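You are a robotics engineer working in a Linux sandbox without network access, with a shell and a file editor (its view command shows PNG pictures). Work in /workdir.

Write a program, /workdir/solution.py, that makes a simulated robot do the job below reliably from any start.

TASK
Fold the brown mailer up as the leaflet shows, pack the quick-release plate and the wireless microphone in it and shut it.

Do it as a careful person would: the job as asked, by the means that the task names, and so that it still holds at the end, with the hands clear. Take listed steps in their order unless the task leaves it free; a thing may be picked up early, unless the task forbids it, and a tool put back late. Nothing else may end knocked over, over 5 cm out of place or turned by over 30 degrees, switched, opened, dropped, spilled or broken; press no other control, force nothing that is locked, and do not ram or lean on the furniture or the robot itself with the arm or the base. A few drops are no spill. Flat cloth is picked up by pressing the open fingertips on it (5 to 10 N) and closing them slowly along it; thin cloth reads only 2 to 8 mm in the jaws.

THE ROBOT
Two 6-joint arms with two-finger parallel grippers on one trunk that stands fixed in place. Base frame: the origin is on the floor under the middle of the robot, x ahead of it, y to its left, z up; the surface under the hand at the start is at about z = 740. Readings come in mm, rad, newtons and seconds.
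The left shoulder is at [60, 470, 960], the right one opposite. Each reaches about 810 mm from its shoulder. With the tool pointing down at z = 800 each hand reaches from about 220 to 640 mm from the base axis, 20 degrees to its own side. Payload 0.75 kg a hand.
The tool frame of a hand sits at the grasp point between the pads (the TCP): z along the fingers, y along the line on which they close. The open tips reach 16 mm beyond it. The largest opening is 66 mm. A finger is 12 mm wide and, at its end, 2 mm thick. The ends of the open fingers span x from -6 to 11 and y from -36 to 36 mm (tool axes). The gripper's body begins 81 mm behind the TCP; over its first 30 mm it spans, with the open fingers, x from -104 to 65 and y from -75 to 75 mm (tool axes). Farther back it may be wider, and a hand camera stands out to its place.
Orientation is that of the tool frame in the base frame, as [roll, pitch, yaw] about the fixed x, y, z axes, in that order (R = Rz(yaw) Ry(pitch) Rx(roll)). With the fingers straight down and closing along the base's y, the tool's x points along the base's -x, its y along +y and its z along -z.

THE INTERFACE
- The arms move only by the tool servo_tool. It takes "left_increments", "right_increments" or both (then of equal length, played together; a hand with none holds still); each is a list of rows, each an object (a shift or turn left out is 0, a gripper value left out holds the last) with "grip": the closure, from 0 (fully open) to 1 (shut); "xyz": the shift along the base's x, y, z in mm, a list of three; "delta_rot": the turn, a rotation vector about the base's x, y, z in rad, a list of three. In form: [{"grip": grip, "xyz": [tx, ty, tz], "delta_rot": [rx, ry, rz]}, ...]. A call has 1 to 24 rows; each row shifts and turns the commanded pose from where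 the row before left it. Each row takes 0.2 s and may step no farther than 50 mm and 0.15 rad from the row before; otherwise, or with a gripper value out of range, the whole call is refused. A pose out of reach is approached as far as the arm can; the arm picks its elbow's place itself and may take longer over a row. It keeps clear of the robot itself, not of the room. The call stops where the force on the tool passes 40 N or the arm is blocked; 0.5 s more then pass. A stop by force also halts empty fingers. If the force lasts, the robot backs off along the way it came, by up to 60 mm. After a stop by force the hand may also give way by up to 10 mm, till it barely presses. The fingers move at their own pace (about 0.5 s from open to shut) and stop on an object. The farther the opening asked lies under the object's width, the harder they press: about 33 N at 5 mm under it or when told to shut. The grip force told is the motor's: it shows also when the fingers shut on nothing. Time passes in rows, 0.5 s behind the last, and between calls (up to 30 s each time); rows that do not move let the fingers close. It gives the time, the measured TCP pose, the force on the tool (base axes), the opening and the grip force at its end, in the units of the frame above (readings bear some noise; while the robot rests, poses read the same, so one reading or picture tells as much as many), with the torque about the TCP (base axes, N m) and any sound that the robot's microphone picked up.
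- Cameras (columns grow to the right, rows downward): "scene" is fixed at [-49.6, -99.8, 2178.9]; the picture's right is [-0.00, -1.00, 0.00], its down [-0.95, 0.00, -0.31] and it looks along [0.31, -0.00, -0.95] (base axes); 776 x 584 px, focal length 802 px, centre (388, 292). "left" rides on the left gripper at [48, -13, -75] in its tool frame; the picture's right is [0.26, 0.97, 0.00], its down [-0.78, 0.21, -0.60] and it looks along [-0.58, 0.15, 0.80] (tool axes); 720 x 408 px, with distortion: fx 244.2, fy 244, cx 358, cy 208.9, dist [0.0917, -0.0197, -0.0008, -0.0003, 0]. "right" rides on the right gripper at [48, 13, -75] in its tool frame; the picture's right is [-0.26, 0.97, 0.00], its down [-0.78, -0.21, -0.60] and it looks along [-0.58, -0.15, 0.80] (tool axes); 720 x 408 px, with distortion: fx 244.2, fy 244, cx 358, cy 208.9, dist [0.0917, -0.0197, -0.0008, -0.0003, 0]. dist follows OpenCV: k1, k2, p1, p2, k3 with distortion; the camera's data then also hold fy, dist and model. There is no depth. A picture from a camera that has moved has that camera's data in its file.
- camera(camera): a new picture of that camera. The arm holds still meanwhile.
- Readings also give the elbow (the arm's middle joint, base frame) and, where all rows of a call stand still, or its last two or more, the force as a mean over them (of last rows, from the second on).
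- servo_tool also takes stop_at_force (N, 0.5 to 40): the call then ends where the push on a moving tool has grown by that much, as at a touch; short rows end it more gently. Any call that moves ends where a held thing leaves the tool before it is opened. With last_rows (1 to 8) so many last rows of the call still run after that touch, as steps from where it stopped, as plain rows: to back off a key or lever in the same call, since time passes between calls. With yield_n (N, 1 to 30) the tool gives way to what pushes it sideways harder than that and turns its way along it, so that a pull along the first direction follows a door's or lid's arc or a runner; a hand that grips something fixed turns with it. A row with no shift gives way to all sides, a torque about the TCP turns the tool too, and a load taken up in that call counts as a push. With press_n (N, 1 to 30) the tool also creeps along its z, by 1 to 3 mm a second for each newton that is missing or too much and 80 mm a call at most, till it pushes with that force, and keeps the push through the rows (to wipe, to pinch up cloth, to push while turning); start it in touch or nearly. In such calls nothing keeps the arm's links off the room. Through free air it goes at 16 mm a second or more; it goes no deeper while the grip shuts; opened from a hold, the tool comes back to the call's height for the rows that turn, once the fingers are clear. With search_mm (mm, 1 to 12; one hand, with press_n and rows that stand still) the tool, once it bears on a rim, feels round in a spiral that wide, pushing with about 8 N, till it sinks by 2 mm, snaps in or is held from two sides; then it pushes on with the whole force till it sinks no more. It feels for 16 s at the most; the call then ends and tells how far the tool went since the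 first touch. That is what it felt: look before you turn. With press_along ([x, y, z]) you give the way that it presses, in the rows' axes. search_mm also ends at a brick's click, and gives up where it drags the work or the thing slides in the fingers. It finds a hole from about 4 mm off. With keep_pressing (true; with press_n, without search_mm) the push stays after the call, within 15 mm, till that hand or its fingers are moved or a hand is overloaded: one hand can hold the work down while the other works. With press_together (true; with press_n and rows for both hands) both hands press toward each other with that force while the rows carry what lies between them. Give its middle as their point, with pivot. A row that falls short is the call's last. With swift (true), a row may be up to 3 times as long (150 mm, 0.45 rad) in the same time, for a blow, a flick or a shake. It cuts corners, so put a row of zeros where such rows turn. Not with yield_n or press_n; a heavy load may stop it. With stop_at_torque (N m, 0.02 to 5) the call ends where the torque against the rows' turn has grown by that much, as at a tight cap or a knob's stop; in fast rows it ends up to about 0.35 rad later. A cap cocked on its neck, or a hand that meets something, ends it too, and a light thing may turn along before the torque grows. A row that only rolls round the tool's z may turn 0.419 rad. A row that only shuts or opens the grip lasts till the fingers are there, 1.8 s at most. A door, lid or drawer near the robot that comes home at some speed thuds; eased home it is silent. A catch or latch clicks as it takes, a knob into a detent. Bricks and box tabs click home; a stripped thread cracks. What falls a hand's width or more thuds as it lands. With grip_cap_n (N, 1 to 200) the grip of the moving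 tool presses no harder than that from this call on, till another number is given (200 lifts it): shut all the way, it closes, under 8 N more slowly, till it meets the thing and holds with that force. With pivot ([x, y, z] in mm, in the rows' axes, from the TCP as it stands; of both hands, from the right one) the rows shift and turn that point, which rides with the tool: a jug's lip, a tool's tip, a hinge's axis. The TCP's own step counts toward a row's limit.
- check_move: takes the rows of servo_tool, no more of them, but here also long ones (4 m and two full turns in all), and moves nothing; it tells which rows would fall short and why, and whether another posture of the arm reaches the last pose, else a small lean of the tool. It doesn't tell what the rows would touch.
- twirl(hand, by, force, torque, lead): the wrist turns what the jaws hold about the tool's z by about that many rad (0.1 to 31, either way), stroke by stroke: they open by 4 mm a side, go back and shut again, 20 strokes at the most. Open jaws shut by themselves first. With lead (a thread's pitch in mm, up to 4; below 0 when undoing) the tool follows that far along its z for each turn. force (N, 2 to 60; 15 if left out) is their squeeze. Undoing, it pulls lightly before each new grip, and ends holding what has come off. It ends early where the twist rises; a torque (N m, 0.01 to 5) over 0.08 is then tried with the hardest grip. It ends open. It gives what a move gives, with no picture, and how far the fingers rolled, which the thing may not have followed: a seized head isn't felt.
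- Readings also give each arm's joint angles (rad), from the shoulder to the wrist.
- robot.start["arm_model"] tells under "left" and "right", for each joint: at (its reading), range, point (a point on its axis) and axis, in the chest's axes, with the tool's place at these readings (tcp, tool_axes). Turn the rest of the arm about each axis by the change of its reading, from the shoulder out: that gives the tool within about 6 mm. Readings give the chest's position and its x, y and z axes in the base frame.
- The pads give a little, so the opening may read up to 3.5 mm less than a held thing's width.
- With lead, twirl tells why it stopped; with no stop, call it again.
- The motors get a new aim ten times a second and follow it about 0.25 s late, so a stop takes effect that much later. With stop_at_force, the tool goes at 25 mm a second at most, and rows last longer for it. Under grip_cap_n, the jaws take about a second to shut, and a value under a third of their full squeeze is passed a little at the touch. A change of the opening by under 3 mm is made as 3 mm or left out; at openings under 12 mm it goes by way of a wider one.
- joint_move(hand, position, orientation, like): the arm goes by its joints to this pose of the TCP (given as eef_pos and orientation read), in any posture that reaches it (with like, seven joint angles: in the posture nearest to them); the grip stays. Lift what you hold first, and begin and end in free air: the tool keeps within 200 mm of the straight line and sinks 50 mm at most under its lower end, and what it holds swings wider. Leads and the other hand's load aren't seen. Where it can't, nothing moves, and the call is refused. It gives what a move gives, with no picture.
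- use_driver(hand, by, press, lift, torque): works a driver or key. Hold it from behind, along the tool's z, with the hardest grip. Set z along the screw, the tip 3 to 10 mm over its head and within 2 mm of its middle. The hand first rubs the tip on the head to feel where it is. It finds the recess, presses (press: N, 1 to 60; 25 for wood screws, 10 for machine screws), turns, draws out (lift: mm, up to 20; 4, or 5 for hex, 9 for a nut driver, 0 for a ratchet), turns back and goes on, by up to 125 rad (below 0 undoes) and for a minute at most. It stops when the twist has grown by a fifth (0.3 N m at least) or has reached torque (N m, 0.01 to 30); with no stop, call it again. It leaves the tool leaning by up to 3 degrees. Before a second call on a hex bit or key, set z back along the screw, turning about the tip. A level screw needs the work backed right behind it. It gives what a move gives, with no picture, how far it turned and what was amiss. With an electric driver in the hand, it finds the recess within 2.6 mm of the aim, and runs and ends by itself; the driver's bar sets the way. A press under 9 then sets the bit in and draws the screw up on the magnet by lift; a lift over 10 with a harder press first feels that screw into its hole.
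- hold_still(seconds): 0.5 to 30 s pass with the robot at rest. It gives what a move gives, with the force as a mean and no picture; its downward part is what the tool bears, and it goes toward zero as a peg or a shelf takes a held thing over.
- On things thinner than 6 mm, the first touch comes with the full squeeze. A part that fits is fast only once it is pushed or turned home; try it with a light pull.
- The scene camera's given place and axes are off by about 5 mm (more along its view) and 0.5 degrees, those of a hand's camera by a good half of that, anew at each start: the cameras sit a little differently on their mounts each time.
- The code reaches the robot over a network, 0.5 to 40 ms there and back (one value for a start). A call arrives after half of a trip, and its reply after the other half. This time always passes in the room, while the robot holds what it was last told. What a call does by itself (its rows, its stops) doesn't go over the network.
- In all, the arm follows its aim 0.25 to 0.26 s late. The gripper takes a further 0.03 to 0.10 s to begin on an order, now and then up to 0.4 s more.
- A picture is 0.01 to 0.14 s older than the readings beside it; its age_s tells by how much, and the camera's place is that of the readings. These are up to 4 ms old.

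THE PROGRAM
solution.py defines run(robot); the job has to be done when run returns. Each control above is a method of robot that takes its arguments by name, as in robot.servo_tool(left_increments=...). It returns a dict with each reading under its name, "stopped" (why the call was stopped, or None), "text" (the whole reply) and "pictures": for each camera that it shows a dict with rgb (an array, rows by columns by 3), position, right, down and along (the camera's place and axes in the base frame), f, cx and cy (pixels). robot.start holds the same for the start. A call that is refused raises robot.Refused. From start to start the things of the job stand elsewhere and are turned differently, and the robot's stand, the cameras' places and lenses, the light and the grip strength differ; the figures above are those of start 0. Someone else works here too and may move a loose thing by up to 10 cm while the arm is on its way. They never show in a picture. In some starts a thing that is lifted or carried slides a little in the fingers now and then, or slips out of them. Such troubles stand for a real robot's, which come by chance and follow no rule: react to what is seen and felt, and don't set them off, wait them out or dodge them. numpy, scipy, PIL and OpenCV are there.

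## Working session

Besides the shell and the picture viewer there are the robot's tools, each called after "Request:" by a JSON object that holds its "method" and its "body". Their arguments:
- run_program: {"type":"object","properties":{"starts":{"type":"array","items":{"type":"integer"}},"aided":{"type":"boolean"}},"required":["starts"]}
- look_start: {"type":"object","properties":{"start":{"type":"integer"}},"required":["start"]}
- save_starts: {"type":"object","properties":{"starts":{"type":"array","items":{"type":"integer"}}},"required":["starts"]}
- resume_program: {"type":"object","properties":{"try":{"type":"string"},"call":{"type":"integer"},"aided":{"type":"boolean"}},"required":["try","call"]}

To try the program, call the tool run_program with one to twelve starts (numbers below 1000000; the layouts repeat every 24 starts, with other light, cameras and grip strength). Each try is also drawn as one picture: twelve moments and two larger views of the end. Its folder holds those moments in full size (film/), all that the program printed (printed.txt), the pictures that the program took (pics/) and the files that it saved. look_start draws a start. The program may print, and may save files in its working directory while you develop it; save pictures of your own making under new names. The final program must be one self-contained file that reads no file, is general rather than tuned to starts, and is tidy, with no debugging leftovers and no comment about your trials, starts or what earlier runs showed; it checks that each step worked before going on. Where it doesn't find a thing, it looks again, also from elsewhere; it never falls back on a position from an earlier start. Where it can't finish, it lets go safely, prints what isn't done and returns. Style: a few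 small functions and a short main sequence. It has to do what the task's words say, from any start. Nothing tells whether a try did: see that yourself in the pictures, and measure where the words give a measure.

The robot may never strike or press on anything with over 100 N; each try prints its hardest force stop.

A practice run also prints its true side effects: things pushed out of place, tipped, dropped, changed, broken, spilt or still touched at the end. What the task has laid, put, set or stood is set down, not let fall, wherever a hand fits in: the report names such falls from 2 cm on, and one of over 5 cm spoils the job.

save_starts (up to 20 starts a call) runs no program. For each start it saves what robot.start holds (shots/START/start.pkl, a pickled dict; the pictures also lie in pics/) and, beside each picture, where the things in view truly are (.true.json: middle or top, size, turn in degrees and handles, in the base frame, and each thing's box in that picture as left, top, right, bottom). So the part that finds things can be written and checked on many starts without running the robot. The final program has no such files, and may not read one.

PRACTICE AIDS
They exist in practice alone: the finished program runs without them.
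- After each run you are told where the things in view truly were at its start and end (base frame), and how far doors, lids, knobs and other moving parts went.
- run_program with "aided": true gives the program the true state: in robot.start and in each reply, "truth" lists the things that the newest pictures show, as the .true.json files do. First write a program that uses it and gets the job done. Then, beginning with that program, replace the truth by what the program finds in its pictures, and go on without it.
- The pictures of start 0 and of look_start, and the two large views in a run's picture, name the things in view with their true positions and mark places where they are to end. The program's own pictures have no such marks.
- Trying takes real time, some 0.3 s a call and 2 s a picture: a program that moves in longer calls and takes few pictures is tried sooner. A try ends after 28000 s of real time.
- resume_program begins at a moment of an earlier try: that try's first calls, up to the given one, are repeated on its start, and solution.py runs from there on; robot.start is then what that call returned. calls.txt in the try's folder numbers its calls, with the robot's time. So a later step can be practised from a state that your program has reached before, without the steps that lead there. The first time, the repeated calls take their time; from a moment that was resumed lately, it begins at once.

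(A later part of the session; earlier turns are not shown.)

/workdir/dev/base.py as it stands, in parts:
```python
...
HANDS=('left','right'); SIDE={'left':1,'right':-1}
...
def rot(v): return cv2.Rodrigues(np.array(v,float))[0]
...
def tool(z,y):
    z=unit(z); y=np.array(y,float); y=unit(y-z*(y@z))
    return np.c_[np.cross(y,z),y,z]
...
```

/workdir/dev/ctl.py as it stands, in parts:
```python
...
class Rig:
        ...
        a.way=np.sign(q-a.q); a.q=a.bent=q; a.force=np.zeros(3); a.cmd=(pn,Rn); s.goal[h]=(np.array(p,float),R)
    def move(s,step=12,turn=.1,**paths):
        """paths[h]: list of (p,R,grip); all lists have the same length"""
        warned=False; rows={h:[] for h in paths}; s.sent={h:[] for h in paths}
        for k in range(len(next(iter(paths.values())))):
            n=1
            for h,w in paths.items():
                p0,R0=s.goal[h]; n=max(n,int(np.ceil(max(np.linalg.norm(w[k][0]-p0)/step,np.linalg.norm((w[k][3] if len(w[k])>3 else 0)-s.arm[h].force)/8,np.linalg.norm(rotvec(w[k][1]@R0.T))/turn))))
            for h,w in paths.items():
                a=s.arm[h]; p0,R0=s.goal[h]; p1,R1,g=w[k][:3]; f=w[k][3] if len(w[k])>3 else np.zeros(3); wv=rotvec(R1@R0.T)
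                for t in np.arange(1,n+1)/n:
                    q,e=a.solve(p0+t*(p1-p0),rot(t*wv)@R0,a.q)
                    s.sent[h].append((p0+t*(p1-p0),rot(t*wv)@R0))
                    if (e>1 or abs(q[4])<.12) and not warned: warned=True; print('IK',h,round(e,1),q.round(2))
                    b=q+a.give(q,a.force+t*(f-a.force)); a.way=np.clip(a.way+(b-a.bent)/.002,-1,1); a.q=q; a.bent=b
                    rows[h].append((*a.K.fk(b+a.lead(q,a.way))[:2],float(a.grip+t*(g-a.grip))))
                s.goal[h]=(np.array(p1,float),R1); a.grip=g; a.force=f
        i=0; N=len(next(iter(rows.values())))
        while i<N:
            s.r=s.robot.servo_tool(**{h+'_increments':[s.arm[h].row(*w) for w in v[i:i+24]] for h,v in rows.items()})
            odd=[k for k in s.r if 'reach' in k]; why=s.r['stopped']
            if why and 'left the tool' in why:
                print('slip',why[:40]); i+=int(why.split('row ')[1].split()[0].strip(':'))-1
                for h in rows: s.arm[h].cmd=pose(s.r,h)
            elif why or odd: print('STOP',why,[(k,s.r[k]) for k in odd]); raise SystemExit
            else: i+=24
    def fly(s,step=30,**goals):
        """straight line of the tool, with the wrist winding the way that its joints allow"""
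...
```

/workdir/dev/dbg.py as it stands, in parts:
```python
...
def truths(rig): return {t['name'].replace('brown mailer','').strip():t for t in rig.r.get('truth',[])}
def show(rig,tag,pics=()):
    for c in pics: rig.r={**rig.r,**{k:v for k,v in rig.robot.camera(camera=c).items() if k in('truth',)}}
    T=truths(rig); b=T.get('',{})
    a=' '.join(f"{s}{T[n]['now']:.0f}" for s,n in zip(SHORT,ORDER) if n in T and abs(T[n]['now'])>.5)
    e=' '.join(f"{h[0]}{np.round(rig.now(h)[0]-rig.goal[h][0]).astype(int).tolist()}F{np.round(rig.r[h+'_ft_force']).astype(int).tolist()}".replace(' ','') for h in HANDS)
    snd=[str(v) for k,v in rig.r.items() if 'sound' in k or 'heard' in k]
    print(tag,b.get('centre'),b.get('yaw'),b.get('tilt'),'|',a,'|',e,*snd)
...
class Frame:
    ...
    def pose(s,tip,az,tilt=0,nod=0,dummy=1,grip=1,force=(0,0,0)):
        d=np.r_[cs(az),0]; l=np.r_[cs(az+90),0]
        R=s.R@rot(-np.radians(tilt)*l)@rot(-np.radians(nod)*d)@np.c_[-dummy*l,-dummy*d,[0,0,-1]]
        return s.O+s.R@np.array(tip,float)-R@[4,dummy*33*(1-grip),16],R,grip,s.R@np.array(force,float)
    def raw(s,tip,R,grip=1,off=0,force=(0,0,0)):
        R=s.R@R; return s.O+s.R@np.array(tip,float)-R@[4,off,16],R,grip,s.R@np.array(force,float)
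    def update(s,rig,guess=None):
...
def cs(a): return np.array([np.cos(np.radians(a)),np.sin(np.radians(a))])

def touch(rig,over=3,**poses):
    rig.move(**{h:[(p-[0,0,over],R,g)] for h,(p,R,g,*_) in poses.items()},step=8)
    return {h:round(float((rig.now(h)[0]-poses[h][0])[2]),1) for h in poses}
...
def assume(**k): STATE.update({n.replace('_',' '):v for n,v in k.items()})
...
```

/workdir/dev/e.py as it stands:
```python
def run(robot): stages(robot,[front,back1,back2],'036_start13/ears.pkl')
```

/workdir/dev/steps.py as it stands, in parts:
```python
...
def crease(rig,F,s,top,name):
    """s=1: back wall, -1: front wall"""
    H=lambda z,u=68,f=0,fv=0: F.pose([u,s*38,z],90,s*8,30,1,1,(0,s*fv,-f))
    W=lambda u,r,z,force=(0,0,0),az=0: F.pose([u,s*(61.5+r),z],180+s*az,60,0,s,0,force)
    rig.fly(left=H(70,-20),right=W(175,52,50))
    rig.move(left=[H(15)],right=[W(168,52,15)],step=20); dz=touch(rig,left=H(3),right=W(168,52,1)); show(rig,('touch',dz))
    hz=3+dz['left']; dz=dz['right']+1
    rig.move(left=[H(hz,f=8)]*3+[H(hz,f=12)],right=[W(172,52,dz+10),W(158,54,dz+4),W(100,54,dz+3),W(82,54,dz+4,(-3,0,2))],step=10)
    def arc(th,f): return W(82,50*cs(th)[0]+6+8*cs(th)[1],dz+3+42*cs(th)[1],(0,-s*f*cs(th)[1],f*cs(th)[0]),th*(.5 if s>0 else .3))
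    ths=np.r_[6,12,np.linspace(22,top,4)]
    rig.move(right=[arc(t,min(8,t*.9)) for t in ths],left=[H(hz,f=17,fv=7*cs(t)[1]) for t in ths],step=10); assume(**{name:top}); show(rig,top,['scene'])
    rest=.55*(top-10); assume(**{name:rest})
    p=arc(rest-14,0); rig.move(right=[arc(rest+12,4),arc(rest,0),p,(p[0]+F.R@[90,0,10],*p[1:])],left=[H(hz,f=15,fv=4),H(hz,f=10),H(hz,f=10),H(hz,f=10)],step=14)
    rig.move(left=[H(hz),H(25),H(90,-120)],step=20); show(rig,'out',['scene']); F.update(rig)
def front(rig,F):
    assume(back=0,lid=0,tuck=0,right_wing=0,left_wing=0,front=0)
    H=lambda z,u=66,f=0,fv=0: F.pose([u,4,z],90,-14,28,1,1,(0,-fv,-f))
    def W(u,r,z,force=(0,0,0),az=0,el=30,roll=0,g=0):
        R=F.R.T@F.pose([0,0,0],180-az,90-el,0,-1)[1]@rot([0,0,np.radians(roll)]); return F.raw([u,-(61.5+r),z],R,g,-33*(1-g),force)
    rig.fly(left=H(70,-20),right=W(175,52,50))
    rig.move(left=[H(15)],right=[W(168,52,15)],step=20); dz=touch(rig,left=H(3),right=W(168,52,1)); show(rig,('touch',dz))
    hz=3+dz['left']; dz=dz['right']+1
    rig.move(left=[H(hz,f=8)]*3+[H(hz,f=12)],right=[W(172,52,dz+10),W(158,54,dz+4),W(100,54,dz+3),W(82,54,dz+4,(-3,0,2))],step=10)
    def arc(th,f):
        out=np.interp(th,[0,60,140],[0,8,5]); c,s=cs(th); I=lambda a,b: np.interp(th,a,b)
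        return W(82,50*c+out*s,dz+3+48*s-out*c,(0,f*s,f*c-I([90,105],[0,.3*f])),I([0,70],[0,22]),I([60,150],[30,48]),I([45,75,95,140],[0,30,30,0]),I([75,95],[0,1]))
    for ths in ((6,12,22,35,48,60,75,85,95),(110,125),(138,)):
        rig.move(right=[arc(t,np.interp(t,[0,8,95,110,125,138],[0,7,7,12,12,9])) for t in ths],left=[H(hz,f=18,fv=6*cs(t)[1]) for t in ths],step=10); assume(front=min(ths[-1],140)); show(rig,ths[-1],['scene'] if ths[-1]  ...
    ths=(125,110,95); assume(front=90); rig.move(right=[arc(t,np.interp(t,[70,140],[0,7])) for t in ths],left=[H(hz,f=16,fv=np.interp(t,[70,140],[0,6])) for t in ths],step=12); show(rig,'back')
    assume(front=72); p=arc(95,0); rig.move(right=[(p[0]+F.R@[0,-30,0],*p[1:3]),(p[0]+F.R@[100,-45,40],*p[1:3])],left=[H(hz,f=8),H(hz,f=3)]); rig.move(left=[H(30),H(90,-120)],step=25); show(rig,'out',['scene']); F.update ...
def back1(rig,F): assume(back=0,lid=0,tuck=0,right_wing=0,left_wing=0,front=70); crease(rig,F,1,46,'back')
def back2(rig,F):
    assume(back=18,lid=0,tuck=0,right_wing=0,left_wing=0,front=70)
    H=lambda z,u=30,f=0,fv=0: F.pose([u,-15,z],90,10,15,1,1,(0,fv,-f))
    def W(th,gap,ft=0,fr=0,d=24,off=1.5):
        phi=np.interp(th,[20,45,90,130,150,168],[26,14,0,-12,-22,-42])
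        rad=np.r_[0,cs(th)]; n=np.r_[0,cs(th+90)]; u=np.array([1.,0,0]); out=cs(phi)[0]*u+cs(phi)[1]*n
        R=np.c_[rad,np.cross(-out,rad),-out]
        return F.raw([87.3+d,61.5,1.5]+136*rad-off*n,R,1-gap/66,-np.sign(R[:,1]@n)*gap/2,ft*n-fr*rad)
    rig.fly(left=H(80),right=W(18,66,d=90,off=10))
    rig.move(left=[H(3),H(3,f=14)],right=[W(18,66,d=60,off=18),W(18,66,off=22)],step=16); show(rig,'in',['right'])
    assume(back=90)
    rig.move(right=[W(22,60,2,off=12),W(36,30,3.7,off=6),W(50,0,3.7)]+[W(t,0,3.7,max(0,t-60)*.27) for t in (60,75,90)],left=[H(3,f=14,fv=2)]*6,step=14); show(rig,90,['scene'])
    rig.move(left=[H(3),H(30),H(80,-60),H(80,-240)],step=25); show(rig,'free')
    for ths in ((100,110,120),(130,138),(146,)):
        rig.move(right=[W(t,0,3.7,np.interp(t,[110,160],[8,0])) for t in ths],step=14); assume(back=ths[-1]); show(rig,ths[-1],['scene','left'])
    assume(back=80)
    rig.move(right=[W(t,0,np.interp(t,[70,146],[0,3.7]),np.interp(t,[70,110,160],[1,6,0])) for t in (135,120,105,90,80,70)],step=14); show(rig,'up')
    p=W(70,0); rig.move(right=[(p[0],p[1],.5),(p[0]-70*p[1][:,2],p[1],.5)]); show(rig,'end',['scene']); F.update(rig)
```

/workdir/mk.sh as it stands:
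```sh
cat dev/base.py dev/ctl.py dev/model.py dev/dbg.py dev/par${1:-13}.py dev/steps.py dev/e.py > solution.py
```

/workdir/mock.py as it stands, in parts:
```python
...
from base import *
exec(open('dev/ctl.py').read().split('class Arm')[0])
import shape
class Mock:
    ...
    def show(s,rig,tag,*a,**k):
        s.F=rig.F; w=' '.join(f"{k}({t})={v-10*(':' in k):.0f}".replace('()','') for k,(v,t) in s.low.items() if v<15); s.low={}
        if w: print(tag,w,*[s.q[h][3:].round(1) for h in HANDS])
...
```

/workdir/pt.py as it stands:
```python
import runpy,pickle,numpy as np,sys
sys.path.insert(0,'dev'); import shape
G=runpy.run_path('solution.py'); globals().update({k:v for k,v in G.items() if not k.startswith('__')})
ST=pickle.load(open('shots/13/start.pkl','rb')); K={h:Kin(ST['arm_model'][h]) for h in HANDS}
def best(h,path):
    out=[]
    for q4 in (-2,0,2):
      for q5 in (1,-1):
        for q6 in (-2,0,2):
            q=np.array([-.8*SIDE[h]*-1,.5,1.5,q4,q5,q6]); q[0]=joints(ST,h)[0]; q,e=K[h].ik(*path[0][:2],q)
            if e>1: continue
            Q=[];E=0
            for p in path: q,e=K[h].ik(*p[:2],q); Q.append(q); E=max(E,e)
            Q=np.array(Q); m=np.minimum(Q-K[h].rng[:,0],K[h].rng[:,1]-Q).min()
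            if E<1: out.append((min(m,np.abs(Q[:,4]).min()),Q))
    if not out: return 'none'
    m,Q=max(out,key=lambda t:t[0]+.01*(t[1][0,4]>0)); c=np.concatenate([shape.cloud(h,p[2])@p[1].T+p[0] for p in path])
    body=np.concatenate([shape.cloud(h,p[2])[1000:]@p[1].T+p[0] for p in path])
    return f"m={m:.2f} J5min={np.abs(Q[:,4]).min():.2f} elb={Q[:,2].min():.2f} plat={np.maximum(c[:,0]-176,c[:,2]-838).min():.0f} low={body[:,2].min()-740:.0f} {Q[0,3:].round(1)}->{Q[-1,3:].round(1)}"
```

Request:
{"method": "resume_program", "body": {"try": "036_start13", "call": 23, "aided": true}}

```text
start 13: the program ran to its end; ended at 114 s after 40 calls; force stops 0; side effects: none; picture: runs/038_start13/film.png
truly, at the start (base frame, mm): brown mailer middle [287.0, -17.0, 741.0], turned -85.0 degrees; quick-release plate middle [507.0, 217.0, 748.0], turned 1.0 degrees; brown mailer inside top [291.0, -17.0, 743.0], turned -85.0 degrees; wireless microphone middle [451.0, -298.0, 749.0], turned 132.0 degrees; brown mailer left back ear middle [367.0, 113.0, 741.0], turned to 0.0 degrees (shut 90.0, open 0.0); brown mailer left lid wing middle [461.0, 110.0, 741.0], turned to 0.0 degrees (shut 90.0, open 0.0); brown mailer left wall top middle [272.0, 147.0, 741.0], turned to 0.0 degrees (shut 90.0, open 0.0); brown mailer left inner wall middle [269.0, 181.0, 741.0], turned to 0.0 degrees (shut 90.0, open 0.0); brown mailer left outer wall middle [275.0, 112.0, 741.0], turned to 0.0 degrees (shut 90.0, open 0.0); brown mailer back wall middle [380.0, -9.0, 741.0], turned to -0.0 degrees (shut 90.0, open 0.0); brown mailer lid middle [470.0, 0.0, 741.0], turned to -0.0 degrees (shut 90.0, open 0.0); brown mailer left front ear middle [184.0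, 97.0, 741.0], turned to -0.0 degrees (shut 90.0, open 0.0); brown mailer tuck flap middle [558.0, 7.0, 741.0], turned to -0.0 degrees (shut 90.0, open 0.0); brown mailer right inner wall middle [305.0, -215.0, 741.0], turned to 0.0 degrees (shut 90.0, open 0.0); brown mailer right wall top middle [302.0, -181.0, 741.0], turned to 0.0 degrees (shut 90.0, open 0.0); brown mailer right outer wall middle [298.0, -147.0, 741.0], turned to 0.0 degrees (shut 90.0, open 0.0)
truly, at the end (base frame, mm): brown mailer middle [396.0, 8.0, 741.0], turned -95.0 degrees; quick-release plate middle [404.0, 432.0, 748.0], turned 90.0 degrees; brown mailer inside top [400.0, 7.0, 743.0], turned -95.0 degrees; wireless microphone middle [401.0, -432.0, 749.0], turned 91.0 degrees; brown mailer right lid wing middle [496.0, -113.0, 855.0], turned to -0.5 degrees (shut 90.0, open 0.0); brown mailer left inner wall middle [415.0, 206.0, 743.0], turned to 0.7 degrees (shut 90.0, open 0.0); brown mailer right back ear middle [457.0, -121.0, 770.0], turned to 5.0 degrees (shut 90.0, open 0.0); brown mailer left wall top middle [412.0, 172.0, 742.0], turned to 1.0 degrees (shut 90.0, open 0.0); brown mailer left front ear middle [329.0, 136.0, 767.0], turned to 11.3 degrees (shut 90.0, open 0.0); brown mailer left outer wall middle [408.0, 137.0, 742.0], turned to 0.0 degrees (shut 90.0, open 0.0); brown mailer right inner wall middle [377.0, -191.0, 744.0], turned to 0.0 degrees (shut 90.0, open 0.0); brown mailer right wall top middle [380.0, -157.0, 742.0], turned to 1.0 degrees (shut 90.0, open 0.0); brown mailer right outer wall middle [384.0, -122.0, 742.0], turned to 0.8 degrees (shut 90.0, open 0.0); brown mailer left back ear middle [480.0, 122.0, 770.0], turned to 4.9 degrees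 (shut 90.0, open 0.0); brown mailer lid middle [506.0, -3.0, 854.0], turned to 4.9 degrees (shut 90.0, open 0.0); brown mailer tuck flap middle [538.0, -6.0, 936.0], turned to 0.0 degrees (shut 90.0, open 0.0)
truly, parts that move: brown mailer left back ear turns from 90 (shut) to 0 (open) degrees: 0 at the start, 0 to 10.9 on the way, 4.9 at the end; brown mailer left lid wing turns from 90 (shut) to 0 (open) degrees: 0 at the start, 0 to 0.2 on the way, 0.2 at the end; brown mailer left wall top turns from 90 (shut) to 0 (open) degrees: 0 at the start, 0 to 1.6 on the way, 1 at the end; brown mailer left inner wall turns from 90 (shut) to 0 (open) degrees: 0 at the start, 0 to 0.7 on the way, 0.7 at the end; brown mailer left outer wall turns from 90 (shut) to 0 (open) degrees: 0 at the start, -2.2 to 0.7 on the way, 0 at the end; brown mailer back wall turns from 90 (shut) to 0 (open) degrees: -0 at the start, -0 to 87.7 on the way, 64.4 at the end; brown mailer lid turns from 90 (shut) to 0 (open) degrees: -0 at the start, -4.6 to 12.3 on the way, 4.9 at the end; brown mailer left front ear turns from 90 (shut) to 0 (open) degrees: -0 at the start, -0 to 11.5 on the way, 11.3 at the end
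('touch', {'left': 1.8, 'right': -0.3}) [399.0, -5.0, 741.0] -89.0 0 | lfe12 lbe11 rfe12 rbe12 | l[0,-2,5]F[-14,18,10] r[-1,-1,3]F[-7,-9,14]
95 [399.0, -2.0, 741.0] -91.0 0 | F46 lfe11 lbe11 rfe13 rbe12 rt1 | l[-3,2,0]F[3,4,19] r[9,-5,1]F[-4,-3,4]
125 [398.0, -2.0, 741.0] -91.0 0 | F46 lfe11 lbe11 rfe13 rbe12 rt1 | l[-4,2,0]F[0,4,18] r[11,-14,-9]F[-7,-5,4]
138 [398.0, -2.0, 741.0] -91.0 0 | F46 lfe11 lbe11 rfe13 rbe12 rt1 | l[-3,2,0]F[-9,14,17] r[6,-12,-9]F[-6,-7,4]
back [399.0, -2.0, 741.0] -91.0 0 | F46 lfe11 lbe11 rfe13 rbe12 rt1 | l[-3,1,0]F[12,-12,2] r[3,-2,0]F[7,6,-8]
out [399.0, -2.0, 741.0] -91.0 0 | F46 lfe11 lbe11 rfe13 rt1 | l[-2,0,-1]F[10,-7,-4] r[-1,0,-1]F[6,4,-8]
## front call 35 t 68.3
('touch', {'left': 1.9, 'right': -1.0}) [400.0, -4.0, 741.0] -91.0 0 | F46 lfe11 lbe11 rfe13 rbe12 rt1 | l[0,-3,5]F[-11,16,9] r[1,-1,2]F[-14,-5,11]
46 [397.0, 0.0, 741.0] -88.0 0 | F46 B43 lfe11 lbe11 rfe13 rbe24 lo1 rt1 L-5 rw-9 | l[0,3,0]F[2,-8,11] r[-4,1,-5]F[-10,-7,-1]
out [391.0, 6.0, 754.0] -91.0 11 | B13 lfe11 lbe11 rbe14 rt1 rw-1 | l[-1,0,-3]F[10,-9,-5] r[-2,-2,0]F[12,2,-7]
## back1 call 45 t 90.8
in [390.0, 5.0, 741.0] -91.0 0 | F46 B14 lfe11 lbe11 rfe13 rbe14 rt1 L-1 rw1 | l[-4,3,1]F[-5,12,20] r[0,-2,-3]F[-13,-7,6]
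90 [391.0, 4.0, 741.0] -92.0 0 | F46 B88 lfe11 lbe11 rfe13 rbe14 rt1 L4 rw-1 | l[-3,3,1]F[-5,4,16] r[-3,2,0]F[12,6,-2]
free [389.0, 4.0, 742.0] -92.0 0 | B88 lfe11 lbe11 rbe14 rt1 L4 rw-1 | l[-3,1,-4]F[9,-5,-4] r[-4,2,0]F[8,2,-1]
120 [382.0, 0.0, 744.0] -90.0 0 | rfe13 rbe13 lo-2 lt2 li1 ro-3 rt3 L12 rw-6 | l[-3,2,-4]F[9,-6,-3] r[2,-1,7]F[9,4,2]
138 [383.0, 1.0, 742.0] -90.0 0 | rfe13 lo-1 lt1 li1 rt1 L8 rw-14 | l[-3,2,-4]F[8,-5,-5] r[0,0,6]F[4,2,2]
146 [384.0, 1.0, 741.0] -89.0 0 | F46 rfe13 rbe-2 lt1 li1 rt1 L12 rw-16 | l[-3,2,-3]F[8,-4,-3] r[2,0,8]F[6,0,1]
up [396.0, 8.0, 742.0] -95.0 0 | B64 lfe11 rbe5 lt1 li1 ro1 rt1 L5 rw2 | l[-4,2,-4]F[6,-4,-3] r[0,-2,-2]F[-10,-4,7]
end [396.0, 8.0, 741.0] -95.0 0 | lfe11 lbe5 rbe5 lt1 li1 ro1 rt1 L5 | l[-4,2,-3]F[4,-4,-4] r[0,-1,0]F[11,4,-8]
## back2 call 63 t 114.0
```

```bash
cd /workdir && python3 - <<'E'
s=open('dev/ctl.py').read()
s=s.replace("def move(s,step=12,turn=.1,**paths):","def move(s,step=12,turn=.1,squeeze=1,**paths):")
s=s.replace("max(np.linalg.norm(w[k][0]-p0)/step,","max(np.linalg.norm(w[k][0]-p0)/step,abs(w[k][2]-s.arm[h].grip)/squeeze,")
open('dev/ctl.py','w').write(s)
s=open('dev/steps.py').read()
s=s.replace("W(82,50*c+out*s,dz+3+48*s-out*c,","W(80,I([0,60,110,140],[50,45,45,48])*c+out*s,dz+3+I([0,60,110,140],[48,43,43,46])*s-out*c,")
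s=s.replace("for t in ths],step=10); assume(front=min","for t in ths],step=10,squeeze=.1); assume(front=min")
s=s.replace("((100,110,120),(130,138),(146,))","((100,110,120),(130,138),(149,))")
s=s.replace("p,(p[0]+F.R@[90,0,10],*p[1:])],left=[H(hz,f=15,fv=4),H(hz,f=10),H(hz,f=10),H(hz,f=10)],step=14)","p,(p[0]+F.R@[130,0,10],*p[1:])],left=[H(hz,f=15,fv=4),H(hz,f=10),H(hz,f=10),H(hz,f=10)],step=14)")
s+='''
def angles(rig,**d):
    T=truths(rig); return {k:T[k+' wall']['now'] if k+' wall' in T else v for k,v in d.items()}
def other(h): return HANDS[h=='left']
def fold_ears(rig,F,h):
    m=-SIDE[h]; o=other(h); A=angles(rig,front=68,back=65); assume(**A,lid=4,tuck=0,right_wing=0,left_wing=0)
    H=lambda z,f=0: F.raw([8*m,0,z],rot([0,-m*np.radians(18),0])@tool([0,0,-1],[0,-m,0]),0,0,(0,0,-f))
    def W(s,e,f=0,d=44,r=28,out=8):
        w=A['back' if s>0 else 'front']; rad=np.r_[0,s*cs(w)[0],cs(w)[1]]; n=np.r_[0,-s*cs(w)[1],cs(w)[0]]; u=np.r_[m,0,0]
        along=cs(e)[0]*u+cs(e)[1]*n; normal=cs(e)[1]*u-cs(e)[0]*n
        az=np.interp(e,[20,110],[s*12,-18*(s>0)]); axis=np.r_[m*cs(az)[0],cs(az)[1],1.1]
        return F.raw(np.r_[95*m,61.5*s,1.5]+r*rad+d*along+out*normal,tool(-axis,[-cs(az)[1],-m*-cs(az)[0],0]*np.array([1,1,1])*-1*-1 if 0 else np.cross([0,0,1],axis)*-1*-1*SG),1,0,-f*normal)
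    SG=-1
    rig.fly(**{o:H(110),h:W(-1,0,d=90,r=70,out=20)})
    rig.move(**{o:[H(20),H(3),H(3,18)],h:[W(-1,0,d=70,r=40,out=20),W(-1,0,out=20),W(-1,0,out=20)]},step=16); show(rig,'hold')
    for s in (-1,1):
        if s>0: rig.move(**{h:[W(1,0,d=110,r=50,out=-40),W(1,0,d=100,r=35,out=20),W(1,0,out=20)]},step=25)
        rig.move(**{h:[W(s,e,2.5) for e in (10,30,50,70,90)]}); show(rig,90)
        rig.move(**{h:[W(s,e,2.5) for e in (110,130,148)]}); show(rig,148,['scene'])
        rig.move(**{h:[W(s,e) for e in (120,95,70)]+[W(s,70,out=45)]},step=16)
    rig.move(**{o:[H(3),H(110)],h:[W(1,70,out=60),W(1,70,out=120,r=90)]},step=25); show(rig,'out',['scene']); F.update(rig)
def earsR(rig,F): fold_ears(rig,F,'right')
def earsL(rig,F): fold_ears(rig,F,'left')
'''
s=s.replace("tool(-axis,[-cs(az)[1],-m*-cs(az)[0],0]*np.array([1,1,1])*-1*-1 if 0 else np.cross([0,0,1],axis)*-1*-1*SG)","tool(-axis,np.cross(axis,[0,0,1]))").replace("    SG=-1\n","")
open('dev/steps.py','w').write(s)
E
echo "def run(robot): stages(robot,[front,back1,back2,earsR,earsL],'036_start13/ears.pkl')" > dev/e.py; sh mk.sh; python3 mock.py | grep -v update | tail -22; python3 -c "
from pt import *
print(tool([0,0,-1],[0,-1,0])[:,0], tool([-1,0,-1.1],np.cross([1,0,1.1],[0,0,1]))[:,0])"
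```

```text
('touch', {'left': -3.0, 'right': -3.0}) lowr=7 [0.5 1.1 2.2] [ 1.9  1.  -1.4]
95 lowr=10 [0.5 1.1 2.2] [ 2.5  0.6 -0.7]
## front call 33 t 23.8
('touch', {'left': -3.0, 'right': -3.0}) lowr=7 [0.3 0.7 2.2] [1.4 1.  2.5]
46 hands(l.rail/a0)=9 lowr=10 [0.3 0.7 2.2] [1.1 1.4 2.8]
out hands(r.a0/rail)=12 lowr=14 [0.6 0.6 1.6] [1.2 1.2 2.5]
## back1 call 41 t 44.800000000000004
## back2 call 50 t 66.30000000000001
## earsR call 61 t 93.4
IK left 18.4 [ 0.93  0.26  2.36 -2.91  0.21  3.05]
IK left 164.4 [ 0.61  0.21  2.61 -3.05  0.4   3.05]
hold J6l=4 J4l=4 J5l=10 [-3.1  0.4  3.1] [0.3 0.9 2.3]
IK left 148.4 [ 0.69  0.41  2.41 -3.05  0.41  3.05]
90 J6l=4 J4l=4 J5l=10 [-3.1  0.2  3.1] [0.3 0.9 2.3]
IK left 193.6 [ 0.64  0.44  2.17 -3.05  0.19  3.05]
148 J6l=4 J4l=4 J5l=8 [-3.1  0.2  3.1] [0.3 0.9 2.3]
IK left 185.0 [ 0.7   0.48  2.1  -3.05  0.16  3.05]
IK left 232.9 [ 0.44  0.34  2.4  -3.05  0.32  3.05]
90 J6l=4 J4l=4 J5l=5 [-1.9 -0.5  1.2] [0.3 0.9 2.3]
## earsL call 72 t 121.7
time 122 calls 50
[1. 0. 0.] [ 0.73994007  0.         -0.67267279]
```

```bash
cd /workdir && cat > t8.py <<'E'
from pt import *
F=Frame(400,0,-np.pi/2)
def W(m,s,e,sg,d=44,r=28,out=8,w=68,k=1.1):
    rad=np.r_[0,s*cs(w)[0],cs(w)[1]]; n=np.r_[0,-s*cs(w)[1],cs(w)[0]]; u=np.r_[m,0,0]
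    along=cs(e)[0]*u+cs(e)[1]*n; normal=cs(e)[1]*u-cs(e)[0]*n
    az=np.interp(e,[20,110],[s*12,-18*(s>0)]); axis=np.r_[m*cs(az)[0],cs(az)[1],k]
    return F.raw(np.r_[95*m,61.5*s,1.5]+r*rad+d*along+out*normal,tool(-axis,sg*np.cross(axis,[0,0,1])),1,0)
for h,m in (('right',1),('left',-1)):
  for s in (-1,1):
    for sg in (1,-1): print(h,s,sg,best(h,[W(m,s,t,sg) for t in range(0,150,10)]))
E
python3 t8.py
```

```text
right -1 1 m=0.48 J5min=0.48 elb=1.90 plat=51 low=50 [-1.1 -0.5  0.5]->[-1.8 -0.5  1.1]
right -1 -1 m=0.49 J5min=0.49 elb=1.92 plat=50 low=31 [2.1 0.5 0.5]->[1.4 0.5 1.1]
right 1 1 m=0.39 J5min=0.39 elb=1.46 plat=154 low=50 [ 0.9  1.  -2. ]->[ 1.3  0.4 -1.8]
right 1 -1 m=0.39 J5min=0.39 elb=1.46 plat=152 low=31 [0.9 1.  1.1]->[1.4 0.4 1.3]
left -1 1 m=0.48 J5min=0.48 elb=1.90 plat=51 low=50 [-1.1 -0.5  0.5]->[-1.8 -0.5  1.1]
left -1 -1 m=0.49 J5min=0.49 elb=1.92 plat=50 low=31 [2.1 0.5 0.5]->[1.4 0.5 1.1]
left 1 1 m=0.39 J5min=0.39 elb=1.46 plat=154 low=50 [ 0.9  1.  -2. ]->[ 1.3  0.4 -1.8]
left 1 -1 m=0.39 J5min=0.39 elb=1.46 plat=152 low=31 [0.9 1.  1.1]->[1.4 0.4 1.3]
```

```bash
cd /workdir && sed -i 's/tool(-axis,np.cross(axis,\[0,0,1\]))/tool(-axis,np.cross([0,0,1],axis))/' dev/steps.py; sh mk.sh; python3 mock.py | grep -v update | tail -9
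```

```text
## front call 33 t 23.8
('touch', {'left': -3.0, 'right': -3.0}) lowr=7 [0.3 0.7 2.2] [1.4 1.  2.5]
46 hands(l.rail/a0)=9 lowr=10 [0.3 0.7 2.2] [1.1 1.4 2.8]
out hands(r.a0/rail)=12 lowr=14 [0.6 0.6 1.6] [1.2 1.2 2.5]
## back1 call 41 t 44.800000000000004
## back2 call 50 t 66.30000000000001
## earsR call 60 t 89.30000000000001
## earsL call 70 t 113.50000000000001
time 114 calls 48
```

Request:
{"method": "resume_program", "body": {"try": "036_start13", "call": 23, "aided": true}}

```text
start 13: the program ran to its end; ended at 61 s after 6 calls; force stops 1, the hardest at 40 N; side effects: none; picture: runs/039_start13/film.png
truly, at the start (base frame, mm): brown mailer middle [287.0, -17.0, 741.0], turned -85.0 degrees; quick-release plate middle [507.0, 217.0, 748.0], turned 1.0 degrees; brown mailer inside top [291.0, -17.0, 743.0], turned -85.0 degrees; wireless microphone middle [451.0, -298.0, 749.0], turned 132.0 degrees; brown mailer left back ear middle [367.0, 113.0, 741.0], turned to 0.0 degrees (shut 90.0, open 0.0); brown mailer left lid wing middle [461.0, 110.0, 741.0], turned to 0.0 degrees (shut 90.0, open 0.0); brown mailer left wall top middle [272.0, 147.0, 741.0], turned to 0.0 degrees (shut 90.0, open 0.0); brown mailer left inner wall middle [269.0, 181.0, 741.0], turned to 0.0 degrees (shut 90.0, open 0.0); brown mailer left outer wall middle [275.0, 112.0, 741.0], turned to 0.0 degrees (shut 90.0, open 0.0); brown mailer back wall middle [380.0, -9.0, 741.0], turned to -0.0 degrees (shut 90.0, open 0.0); brown mailer lid middle [470.0, 0.0, 741.0], turned to -0.0 degrees (shut 90.0, open 0.0); brown mailer left front ear middle [184.0, 97.0, 741.0], turned to -0.0 degrees (shut 90.0, open 0.0); brown mailer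 tuck flap middle [558.0, 7.0, 741.0], turned to -0.0 degrees (shut 90.0, open 0.0); brown mailer right inner wall middle [305.0, -215.0, 741.0], turned to 0.0 degrees (shut 90.0, open 0.0); brown mailer right wall top middle [302.0, -181.0, 741.0], turned to 0.0 degrees (shut 90.0, open 0.0); brown mailer right outer wall middle [298.0, -147.0, 741.0], turned to 0.0 degrees (shut 90.0, open 0.0)
truly, at the end (base frame, mm): brown mailer middle [441.0, -2.0, 741.0], turned -84.0 degrees; quick-release plate middle [404.0, 432.0, 748.0], turned 90.0 degrees; wireless microphone middle [401.0, -432.0, 749.0], turned 91.0 degrees; brown mailer front wall middle [366.0, -10.0, 769.0], turned to 63.7 degrees (shut 90.0, open 0.0); brown mailer right outer wall middle [454.0, -131.0, 741.0], turned to 0.0 degrees (shut 90.0, open 0.0); brown mailer right wall top middle [458.0, -166.0, 742.0], turned to 0.8 degrees (shut 90.0, open 0.0); brown mailer back wall middle [533.0, 8.0, 741.0], turned to -0.0 degrees (shut 90.0, open 0.0); brown mailer right back ear middle [544.0, -114.0, 747.0], turned to 11.6 degrees (shut 90.0, open 0.0); brown mailer right inner wall middle [461.0, -200.0, 742.0], turned to 0.0 degrees (shut 90.0, open 0.0); brown mailer left front ear middle [358.0, 112.0, 771.0], turned to 10.9 degrees (shut 90.0, open 0.0); brown mailer left outer wall middle [427.0, 127.0, 742.0], turned to -0.0 degrees (shut 90.0, open 0.0); brown mailer left back ear middle [519.0, 129.0, 747.0], turned to 10.9 degrees (shut 90.0, open 0.0); brown mailer left wall top middle [423.0, 162.0, 742.0], turned to 0.9 degrees (shut 90.0, open 0.0); brown mailer lid middle [624.0, 17.0, 741.0], turned to 0.0 degrees (shut 90.0, open 0.0); brown mailer right lid wing middle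 [636.0, -93.0, 742.0], turned to 0.1 degrees (shut 90.0, open 0.0); brown mailer left inner wall middle [420.0, 196.0, 742.0], turned to 0.0 degrees (shut 90.0, open 0.0)
truly, parts that move: brown mailer left back ear turns from 90 (shut) to 0 (open) degrees: 0 at the start, 0 to 10.9 on the way, 10.9 at the end; brown mailer left lid wing turns from 90 (shut) to 0 (open) degrees: 0 at the start, 0 to 0 on the way, 0 at the end; brown mailer left wall top turns from 90 (shut) to 0 (open) degrees: 0 at the start, 0 to 0.9 on the way, 0.9 at the end; brown mailer left inner wall turns from 90 (shut) to 0 (open) degrees: 0 at the start, 0 to 0 on the way, 0 at the end; brown mailer left outer wall turns from 90 (shut) to 0 (open) degrees: 0 at the start, 0 to 0.5 on the way, -0 at the end; brown mailer back wall turns from 90 (shut) to 0 (open) degrees: -0 at the start, -0 to -0 on the way, -0 at the end; brown mailer lid turns from 90 (shut) to 0 (open) degrees: -0 at the start, -0 to -0 on the way, 0 at the end; brown mailer left front ear turns from 90 (shut) to 0 (open) degrees: -0 at the start, -0 to 11.5 on the way, 10.9 at the end
('touch', {'left': 1.8, 'right': -0.4}) [399.0, -5.0, 741.0] -89.0 0 | lfe12 lbe11 rfe12 rbe12 | l[-1,-2,5]F[-13,18,10] r[-2,-2,3]F[-8,-10,15]
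95 [400.0, -2.0, 741.0] -91.0 0 | F94 lfe11 lbe11 rfe13 rbe12 | l[-3,3,0]F[0,8,19] r[5,2,9]F[-4,2,11]
STOP stopped in row 4 (right hand): the force on the tool passed its limit at 40 N (the readings are from after the stop); the commanded pose is now the measured one []
```

```bash
cd /workdir && python3 - <<'E'
s=open('dev/steps.py').read()
a=s.index("def front(rig"); b=s.index("def back1")
s=s[:a]+'''def front(rig,F):
    assume(back=0,lid=0,tuck=0,right_wing=0,left_wing=0,front=0)
    H=lambda z,u=66,f=0,fv=0: F.pose([u,4,z],90,-14,24,1,1,(0,-fv,-f))
    W=lambda u,r,z,force=(0,0,0),az=0,el=30,g=0: F.pose([u,-(61.5+r),z],180-az,90-el,0,-1,g,force)
    rig.fly(left=H(70,-20),right=W(175,52,50))
    rig.move(left=[H(15)],right=[W(168,52,15)],step=20); dz=touch(rig,left=H(4),right=W(168,52,1)); show(rig,('touch',dz))
    hz=4+dz['left']; dz=dz['right']+1
    rig.move(left=[H(hz,f=8)]*3+[H(hz,f=12)],right=[W(172,52,dz+10),W(158,54,dz+4),W(100,54,dz+3),W(82,54,dz+4,(-3,0,2))],step=10)
    def arc(th,f,g,r=50):
        out=np.interp(th,[0,60,140],[0,8,5]); c,s=cs(th); I=lambda a,b: np.interp(th,a,b)
        return W(80,r*c+out*s,dz+3+(r-2)*s-out*c,(0,f*s,f*c-I([90,105],[0,.5*f])),I([0,70],[0,22]),I([60,140],[30+8*g,45]),g)
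    ths=(6,12,22,35,48,60,72); rig.move(right=[arc(t,min(t,7),0) for t in ths],left=[H(hz,f=22,fv=6*cs(t)[1]) for t in ths],step=10); show(rig,72)
    rig.move(right=[arc(50,3,0),arc(30,0,0),W(110,80,25,az=15),W(110,80,30,az=20,el=38,g=1),W(85,75,26,az=20,el=38,g=1)],left=[H(hz,f=15)]*5,step=14); show(rig,'shut')
    for ths in ((45,60,75,90),(105,),(120,),(130,140)):
        rig.move(right=[arc(t,np.interp(t,[40,90,110,125,138],[0,7,10,10,9]),1,53) for t in ths],left=[H(hz,f=27,fv=7*cs(t)[1]) for t in ths],step=10); assume(front=ths[-1]); show(rig,ths[-1])
    ths=(125,110,95,80); assume(front=90); rig.move(right=[arc(t,np.interp(t,[70,140],[0,7]),1,53) for t in ths],left=[H(hz,f=16,fv=np.interp(t,[70,140],[0,6])) for t in ths],step=12)
    assume(front=72); p=arc(80,0,1,53); rig.move(right=[(p[0]+F.R@[0,-20,0],*p[1:3]),(p[0]+F.R@[100,-40,40],*p[1:3])],left=[H(hz,f=8),H(hz,f=3)]); rig.move(left=[H(40),H(90,-120)],step=25); show(rig,'out',['scene']); F.update(rig)
'''+s[b:]
open('dev/steps.py','w').write(s)
s=open('dev/dbg.py').read()
s=s.replace('''.tolist()}".replace(' ','') for h in HANDS)''','''.tolist()}{'w%.0f'%rig.r[h+'_width'] if abs(rig.r[h+'_width']-66*(1-rig.arm[h].grip))>1.5 else ''}".replace(' ','') for h in HANDS)''')
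open('dev/dbg.py','w').write(s)
E
sh mk.sh; python3 mock.py | grep -v update | head -9
```

```text
IK left 1.1 [0.86 1.22 0.55 0.44 1.25 2.34]
IK left 6.8 [0.86 1.22 0.55 0.44 1.24 2.34]
('touch', {'left': 15.0, 'right': -3.0}) lowr=7 [0.4 1.2 2.3] [ 1.9  1.  -1.4]
IK left 7.2 [0.86 1.22 0.55 0.44 1.24 2.34]
72 lowr=10 [0.4 1.3 2.3] [ 2.6  0.7 -1.3]
shut platr=-3 [0.4 1.3 2.3] [ 2.8  0.7 -1.4]
90 platr=8 [0.4 1.3 2.3] [ 2.4  0.5 -1.1]
## front call 36 t 27.099999999999998
('touch', {'left': -3.0, 'right': -3.0}) lowr=7 [0.3 0.7 2.2] [1.4 1.  2.5]
```

```bash
cd /workdir && sed -i 's/H=lambda z,u=66,f=0,fv=0: F.pose(\[u,4,z\],90,-14,24/H=lambda z,u=60,f=0,fv=0: F.pose([u,4,z],90,-12,27/; s/W(110,80,25,az=15),W(110,80,30,az=20,el=38,g=1),W(85,75,26,az=20,el=38,g=1)/W(105,78,25,az=5),W(105,78,28,az=8,el=38,g=1),W(78,72,26,az=10,el=38,g=1)/; s/return W(80,r\*c+out\*s/return W(80-8*g,r*c+out*s/' dev/steps.py; sh mk.sh; python3 mock.py | grep -v update | head -6
```

```text
('touch', {'left': -3.0, 'right': -3.0}) lowr=7 [0.5 1.1 2.2] [ 1.9  1.  -1.4]
72 lowr=10 [0.5 1.1 2.2] [ 2.6  0.7 -1.3]
shut platr=11 [0.5 1.1 2.2] [ 2.4  0.7 -1.3]
## front call 36 t 27.099999999999994
('touch', {'left': -3.0, 'right': -3.0}) lowr=7 [0.3 0.7 2.2] [1.4 1.  2.5]
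46 hands(l.rail/a0)=9 lowr=10 [0.3 0.7 2.2] [1.1 1.4 2.8]
```

Request:
{"method": "resume_program", "body": {"try": "036_start13", "call": 23, "aided": true}}

```text
start 13: the program ran to its end; ended at 91 s after 20 calls; force stops 1, the hardest at 40 N; side effects: none; picture: runs/040_start13/film.png
truly, at the start (base frame, mm): brown mailer middle [287.0, -17.0, 741.0], turned -85.0 degrees; quick-release plate middle [507.0, 217.0, 748.0], turned 1.0 degrees; brown mailer inside top [291.0, -17.0, 743.0], turned -85.0 degrees; wireless microphone middle [451.0, -298.0, 749.0], turned 132.0 degrees; brown mailer left back ear middle [367.0, 113.0, 741.0], turned to 0.0 degrees (shut 90.0, open 0.0); brown mailer left lid wing middle [461.0, 110.0, 741.0], turned to 0.0 degrees (shut 90.0, open 0.0); brown mailer left wall top middle [272.0, 147.0, 741.0], turned to 0.0 degrees (shut 90.0, open 0.0); brown mailer left inner wall middle [269.0, 181.0, 741.0], turned to 0.0 degrees (shut 90.0, open 0.0); brown mailer left outer wall middle [275.0, 112.0, 741.0], turned to 0.0 degrees (shut 90.0, open 0.0); brown mailer back wall middle [380.0, -9.0, 741.0], turned to -0.0 degrees (shut 90.0, open 0.0); brown mailer lid middle [470.0, 0.0, 741.0], turned to -0.0 degrees (shut 90.0, open 0.0); brown mailer left front ear middle [184.0, 97.0, 741.0], turned to -0.0 degrees (shut 90.0, open 0.0); brown mailer tuck flap middle [558.0, 7.0, 741.0], turned to -0.0 degrees (shut 90.0, open 0.0); brown mailer right inner wall middle [305.0, -215.0, 741.0], turned to 0.0 degrees (shut 90.0, open 0.0); brown mailer right wall top middle [302.0, -181.0, 741.0], turned to 0.0 degrees (shut 90.0, open 0.0); brown mailer right outer wall middle [298.0,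 -147.0, 741.0], turned to 0.0 degrees (shut 90.0, open 0.0)
truly, at the end (base frame, mm): brown mailer middle [431.0, 2.0, 742.0], turned -85.0 degrees; quick-release plate middle [404.0, 432.0, 748.0], turned 90.0 degrees; brown mailer inside top [435.0, 2.0, 743.0], turned -85.0 degrees; brown mailer right back ear middle [534.0, -111.0, 746.0], turned to 9.4 degrees (shut 90.0, open 0.0); brown mailer right outer wall middle [444.0, -128.0, 742.0], turned to 0.0 degrees (shut 90.0, open 0.0); brown mailer back wall middle [524.0, 11.0, 741.0], turned to -0.0 degrees (shut 90.0, open 0.0); brown mailer right wall top middle [447.0, -162.0, 742.0], turned to 0.7 degrees (shut 90.0, open 0.0); brown mailer right front ear middle [371.0, -127.0, 770.0], turned to 6.8 degrees (shut 90.0, open 0.0); brown mailer front wall middle [356.0, -5.0, 769.0], turned to 63.6 degrees (shut 90.0, open 0.0); brown mailer right inner wall middle [450.0, -197.0, 742.0], turned to -0.1 degrees (shut 90.0, open 0.0); brown mailer right lid wing middle [626.0, -91.0, 742.0], turned to 0.3 degrees (shut 90.0, open 0.0); brown mailer lid middle [615.0, 19.0, 742.0], turned to 0.0 degrees (shut 90.0, open 0.0); brown mailer left back ear middle [511.0, 132.0, 747.0], turned to 10.9 degrees (shut 90.0, open 0.0); brown mailer left outer wall middle [419.0, 131.0, 742.0], turned to 0.0 degrees (shut 90.0, open 0.0); brown mailer left front ear middle [348.0, 117.0, 770.0], turned to 7.3 degrees (shut 90.0, open 0.0); brown mailer left lid wing middle [606.0, 129.0, 742.0], turned to 0.3 degrees (shut 90.0, open 0.0)
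truly, parts that move: brown mailer left back ear turns from 90 (shut) to 0 (open) degrees: 0 at the start, 0 to 10.9 on the way, 10.9 at the end; brown mailer left lid wing turns from 90 (shut) to 0 (open) degrees: 0 at the start, 0 to 0.3 on the way, 0.3 at the end; brown mailer left wall top turns from 90 (shut) to 0 (open) degrees: 0 at the start, 0 to 1 on the way, 1 at the end; brown mailer left inner wall turns from 90 (shut) to 0 (open) degrees: 0 at the start, 0 to 0.1 on the way, 0.1 at the end; brown mailer left outer wall turns from 90 (shut) to 0 (open) degrees: 0 at the start, -3.6 to 0.4 on the way, 0 at the end; brown mailer back wall turns from 90 (shut) to 0 (open) degrees: -0 at the start, -0.3 to -0 on the way, -0 at the end; brown mailer lid turns from 90 (shut) to 0 (open) degrees: -0 at the start, -0 to -0 on the way, 0 at the end; brown mailer left front ear turns from 90 (shut) to 0 (open) degrees: -0 at the start, -0 to 11.5 on the way, 7.3 at the end
('touch', {'left': 0.9, 'right': -0.5}) [400.0, -5.0, 741.0] -89.0 0 | lfe12 lbe11 rfe12 rbe12 | l[0,-3,4]F[-11,14,8] r[-2,-1,3]F[-7,-9,15]
72 [400.0, -1.0, 741.0] -91.0 0 | F74 lfe11 lbe11 rfe13 rbe12 | l[-2,2,0]F[1,9,21] r[3,-4,-5]F[-5,-3,-12]
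shut [401.0, -1.0, 741.0] -91.0 0 | F35 lfe11 lbe11 rfe13 rbe12 | l[-1,2,0]F[-2,2,0] r[0,-2,-1]F[-4,-7,5]
90 [401.0, -1.0, 741.0] -91.0 0 | F96 lfe11 lbe11 rfe13 rbe12 | l[-1,3,0]F[14,-4,24] r[4,-3,-1]F[-6,-1,-8]
105 [401.0, -1.0, 742.0] -91.0 0 | F101 lfe11 lbe11 rfe13 rbe12 rt1 | l[-1,3,0]F[19,-10,24] r[-5,-2,-5]F[-21,-9,10]
120 [401.0, -1.0, 743.0] -91.0 0 | F108 lfe11 lbe11 rfe12 rbe12 lo-2 ro-2 rt3 | l[0,3,2]F[3,5,28] r[-15,3,-9]F[-28,-5,10]
140 [406.0, 0.0, 746.0] -90.0 0 | F118 lfe10 lbe11 rfe11 rbe12 lo-4 ro-4 rt5 | l[5,4,4]F[7,0,23] r[-22,8,-7]F[-30,-6,17]
out [432.0, 0.0, 742.0] -85.0 0 | F64 lfe7 lbe11 rfe7 lt1 rt1 | l[26,-12,46]F[11,-9,-4] r[-26,17,7]F[4,6,-7]
## front call 37 t 74.2
('touch', {'left': 49.4, 'right': 3.4}) [432.0, 1.0, 741.0] -85.0 0 | F64 lbe11 rfe7 rbe2 rt1 | l[27,-15,52]F[4,-3,4] r[-26,18,6]F[-10,-6,6]
IK right 7.8 [0.42 1.22 0.71 1.12 1.24 2.94]
STOP stopped in row 6 (right hand): the force on the tool passed its limit at 40 N (the readings are from after the stop) (hand on the other arm); the commanded pose is now the measured one []
```

```bash
cd /workdir && sed -n 30,42p runs/040_start13/calls.txt | cut -c1-260; ls runs/040_start13/film runs/040_start13/pics
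```

```text
30 63.0 s servo_tool
31 63.9 s servo_tool
32 64.9 s servo_tool
33 65.9 s servo_tool
34 68.6 s servo_tool
35 71.6 s servo_tool
36 74.2 s servo_tool
37 74.2 s camera
38 80.1 s servo_tool
39 82.2 s servo_tool
40 84.0 s servo_tool
41 85.2 s servo_tool
42 89.1 s servo_tool
runs/040_start13/film:
00_43s.png
01_49s.png
02_55s.png
03_60s.png
04_66s.png
05_72s.png
06_72s.png
07_74s.png
08_80s.png
09_85s.png
10_91s.png
11_91s.png

runs/040_start13/pics:
052_scene.json
052_scene.png
```

```bash
cd /workdir && cat > crop.py <<'E'
import sys,cv2,numpy as np,glob
# crop.py out x0 y0 x1 y1 scale files...
o=sys.argv[1]; x0,y0,x1,y1=map(int,sys.argv[2:6]); k=float(sys.argv[6]); I=[]
for f in sys.argv[7:]:
    im=cv2.imread(f)[y0:y1,x0:x1]; im=(255*(im/255.)**.7).astype(np.uint8); I.append(cv2.resize(im,None,fx=k,fy=k,interpolation=cv2.INTER_CUBIC))
n=2 if len(I)>2 else len(I)
while len(I)%n: I.append(I[0]*0)
cv2.imwrite(o,np.vstack([np.hstack(I[i:i+n]) for i in range(0,len(I),n)]))
E
python3 -c "import cv2;print(cv2.imread('runs/040_start13/film/04_66s.png').shape)"; python3 crop.py v/a.png 170 130 520 390 1.6 runs/040_start13/film/0[4578]*
```

```text
(400, 640, 3)
```

View /workdir/v/a.png

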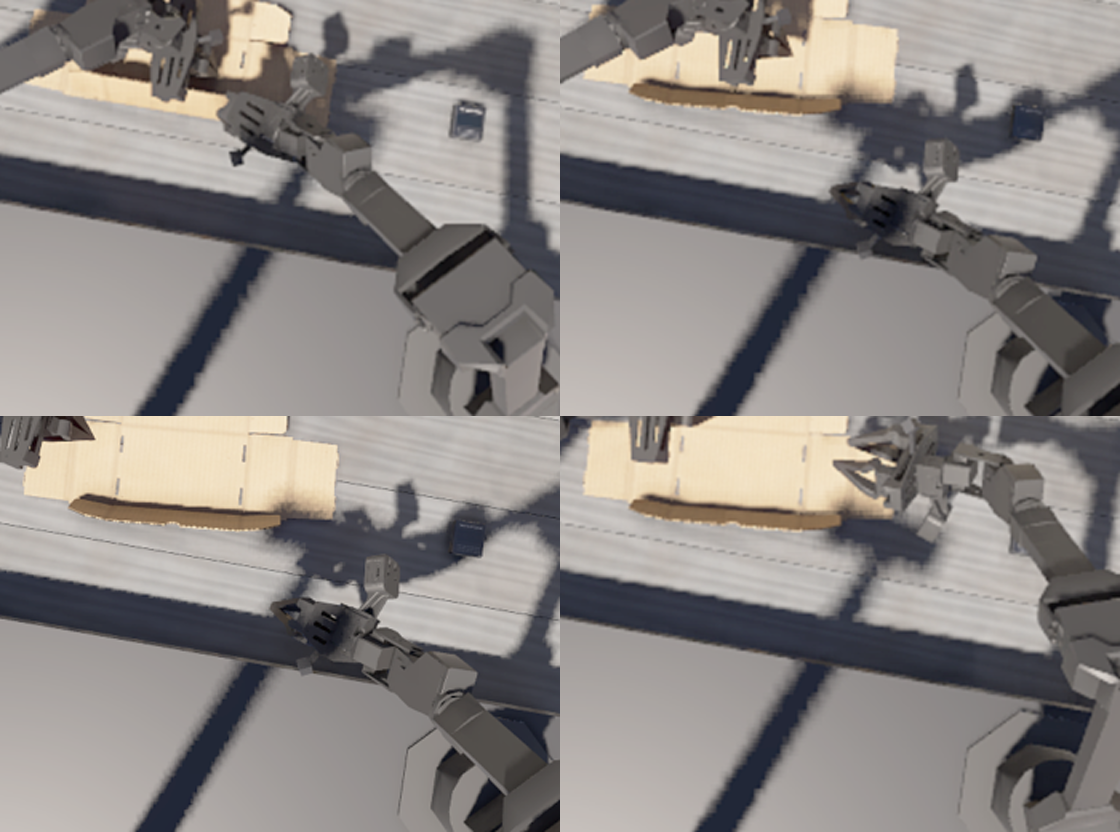

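```bash
cd /workdir; cat > t8.py <<'E'
from pt import *
F=Frame(400,0,-np.pi/2)
def W(s,th,e,sg,m=1,d=22,r=28):
    eps=np.interp(th,[0,30,60,90,115,138],[48,35,15,0,-8,-15])
    rad=np.r_[0,s*cs(th)[0],cs(th)[1]]; n=np.r_[0,-s*cs(th)[1],cs(th)[0]]; u=np.r_[m,0,0]
    along=cs(eps)[0]*u+cs(eps)[1]*n; normal=cs(eps)[1]*u-cs(eps)[0]*n
    return F.raw(np.r_[95*m,61.5*s,1.5]+r*rad+d*along,tool(-cs(e)[0]*along-cs(e)[1]*rad,sg*normal),1,0)
for s in (-1,1):
  for e in (15,25,32,42):
    for sg in (1,-1): print(s,e,sg,'dummy','up' if W(s,90,e,sg)[1][2,0]<0 else 'down',best('right',[W(s,t,e,sg) for t in range(0,140,6)]))
E
python3 t8.py
```

```text
-1 15 1 dummy up m=0.41 J5min=0.47 elb=2.07 plat=-11 low=-10 [-0.5 -0.5 -1.6]->[-1.3 -1.1  1.2]
-1 15 -1 dummy down m=0.39 J5min=0.46 elb=2.08 plat=45 low=-53 [ 2.6  0.5 -1.6]->[1.9 1.1 1.1]
-1 25 1 dummy up m=0.47 J5min=0.52 elb=1.97 plat=-30 low=2 [ 0.  -0.6 -2. ]->[-1.5 -1.   1.4]
-1 25 -1 dummy down none
-1 32 1 dummy up m=0.47 J5min=0.51 elb=1.88 plat=-43 low=9 [ 0.3 -0.7 -2.2]->[-1.7 -1.   1.6]
-1 32 -1 dummy down none
-1 42 1 dummy up m=0.45 J5min=0.45 elb=1.74 plat=-61 low=4 [ 0.6 -0.8 -2.3]->[-2.  -1.1  1.8]
-1 42 -1 dummy down none
1 15 1 dummy down m=0.04 J5min=0.78 elb=1.20 plat=177 low=-53 [0.9 1.1 3. ]->[ 1.7  1.1 -0.4]
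1 15 -1 dummy up m=0.03 J5min=0.79 elb=1.14 plat=161 low=-11 [-2.3 -1.1  3. ]->[-1.4 -1.1 -0.4]
1 25 1 dummy down none
1 25 -1 dummy up none
1 32 1 dummy down none
1 32 -1 dummy up none
1 42 1 dummy down none
1 42 -1 dummy up none
```

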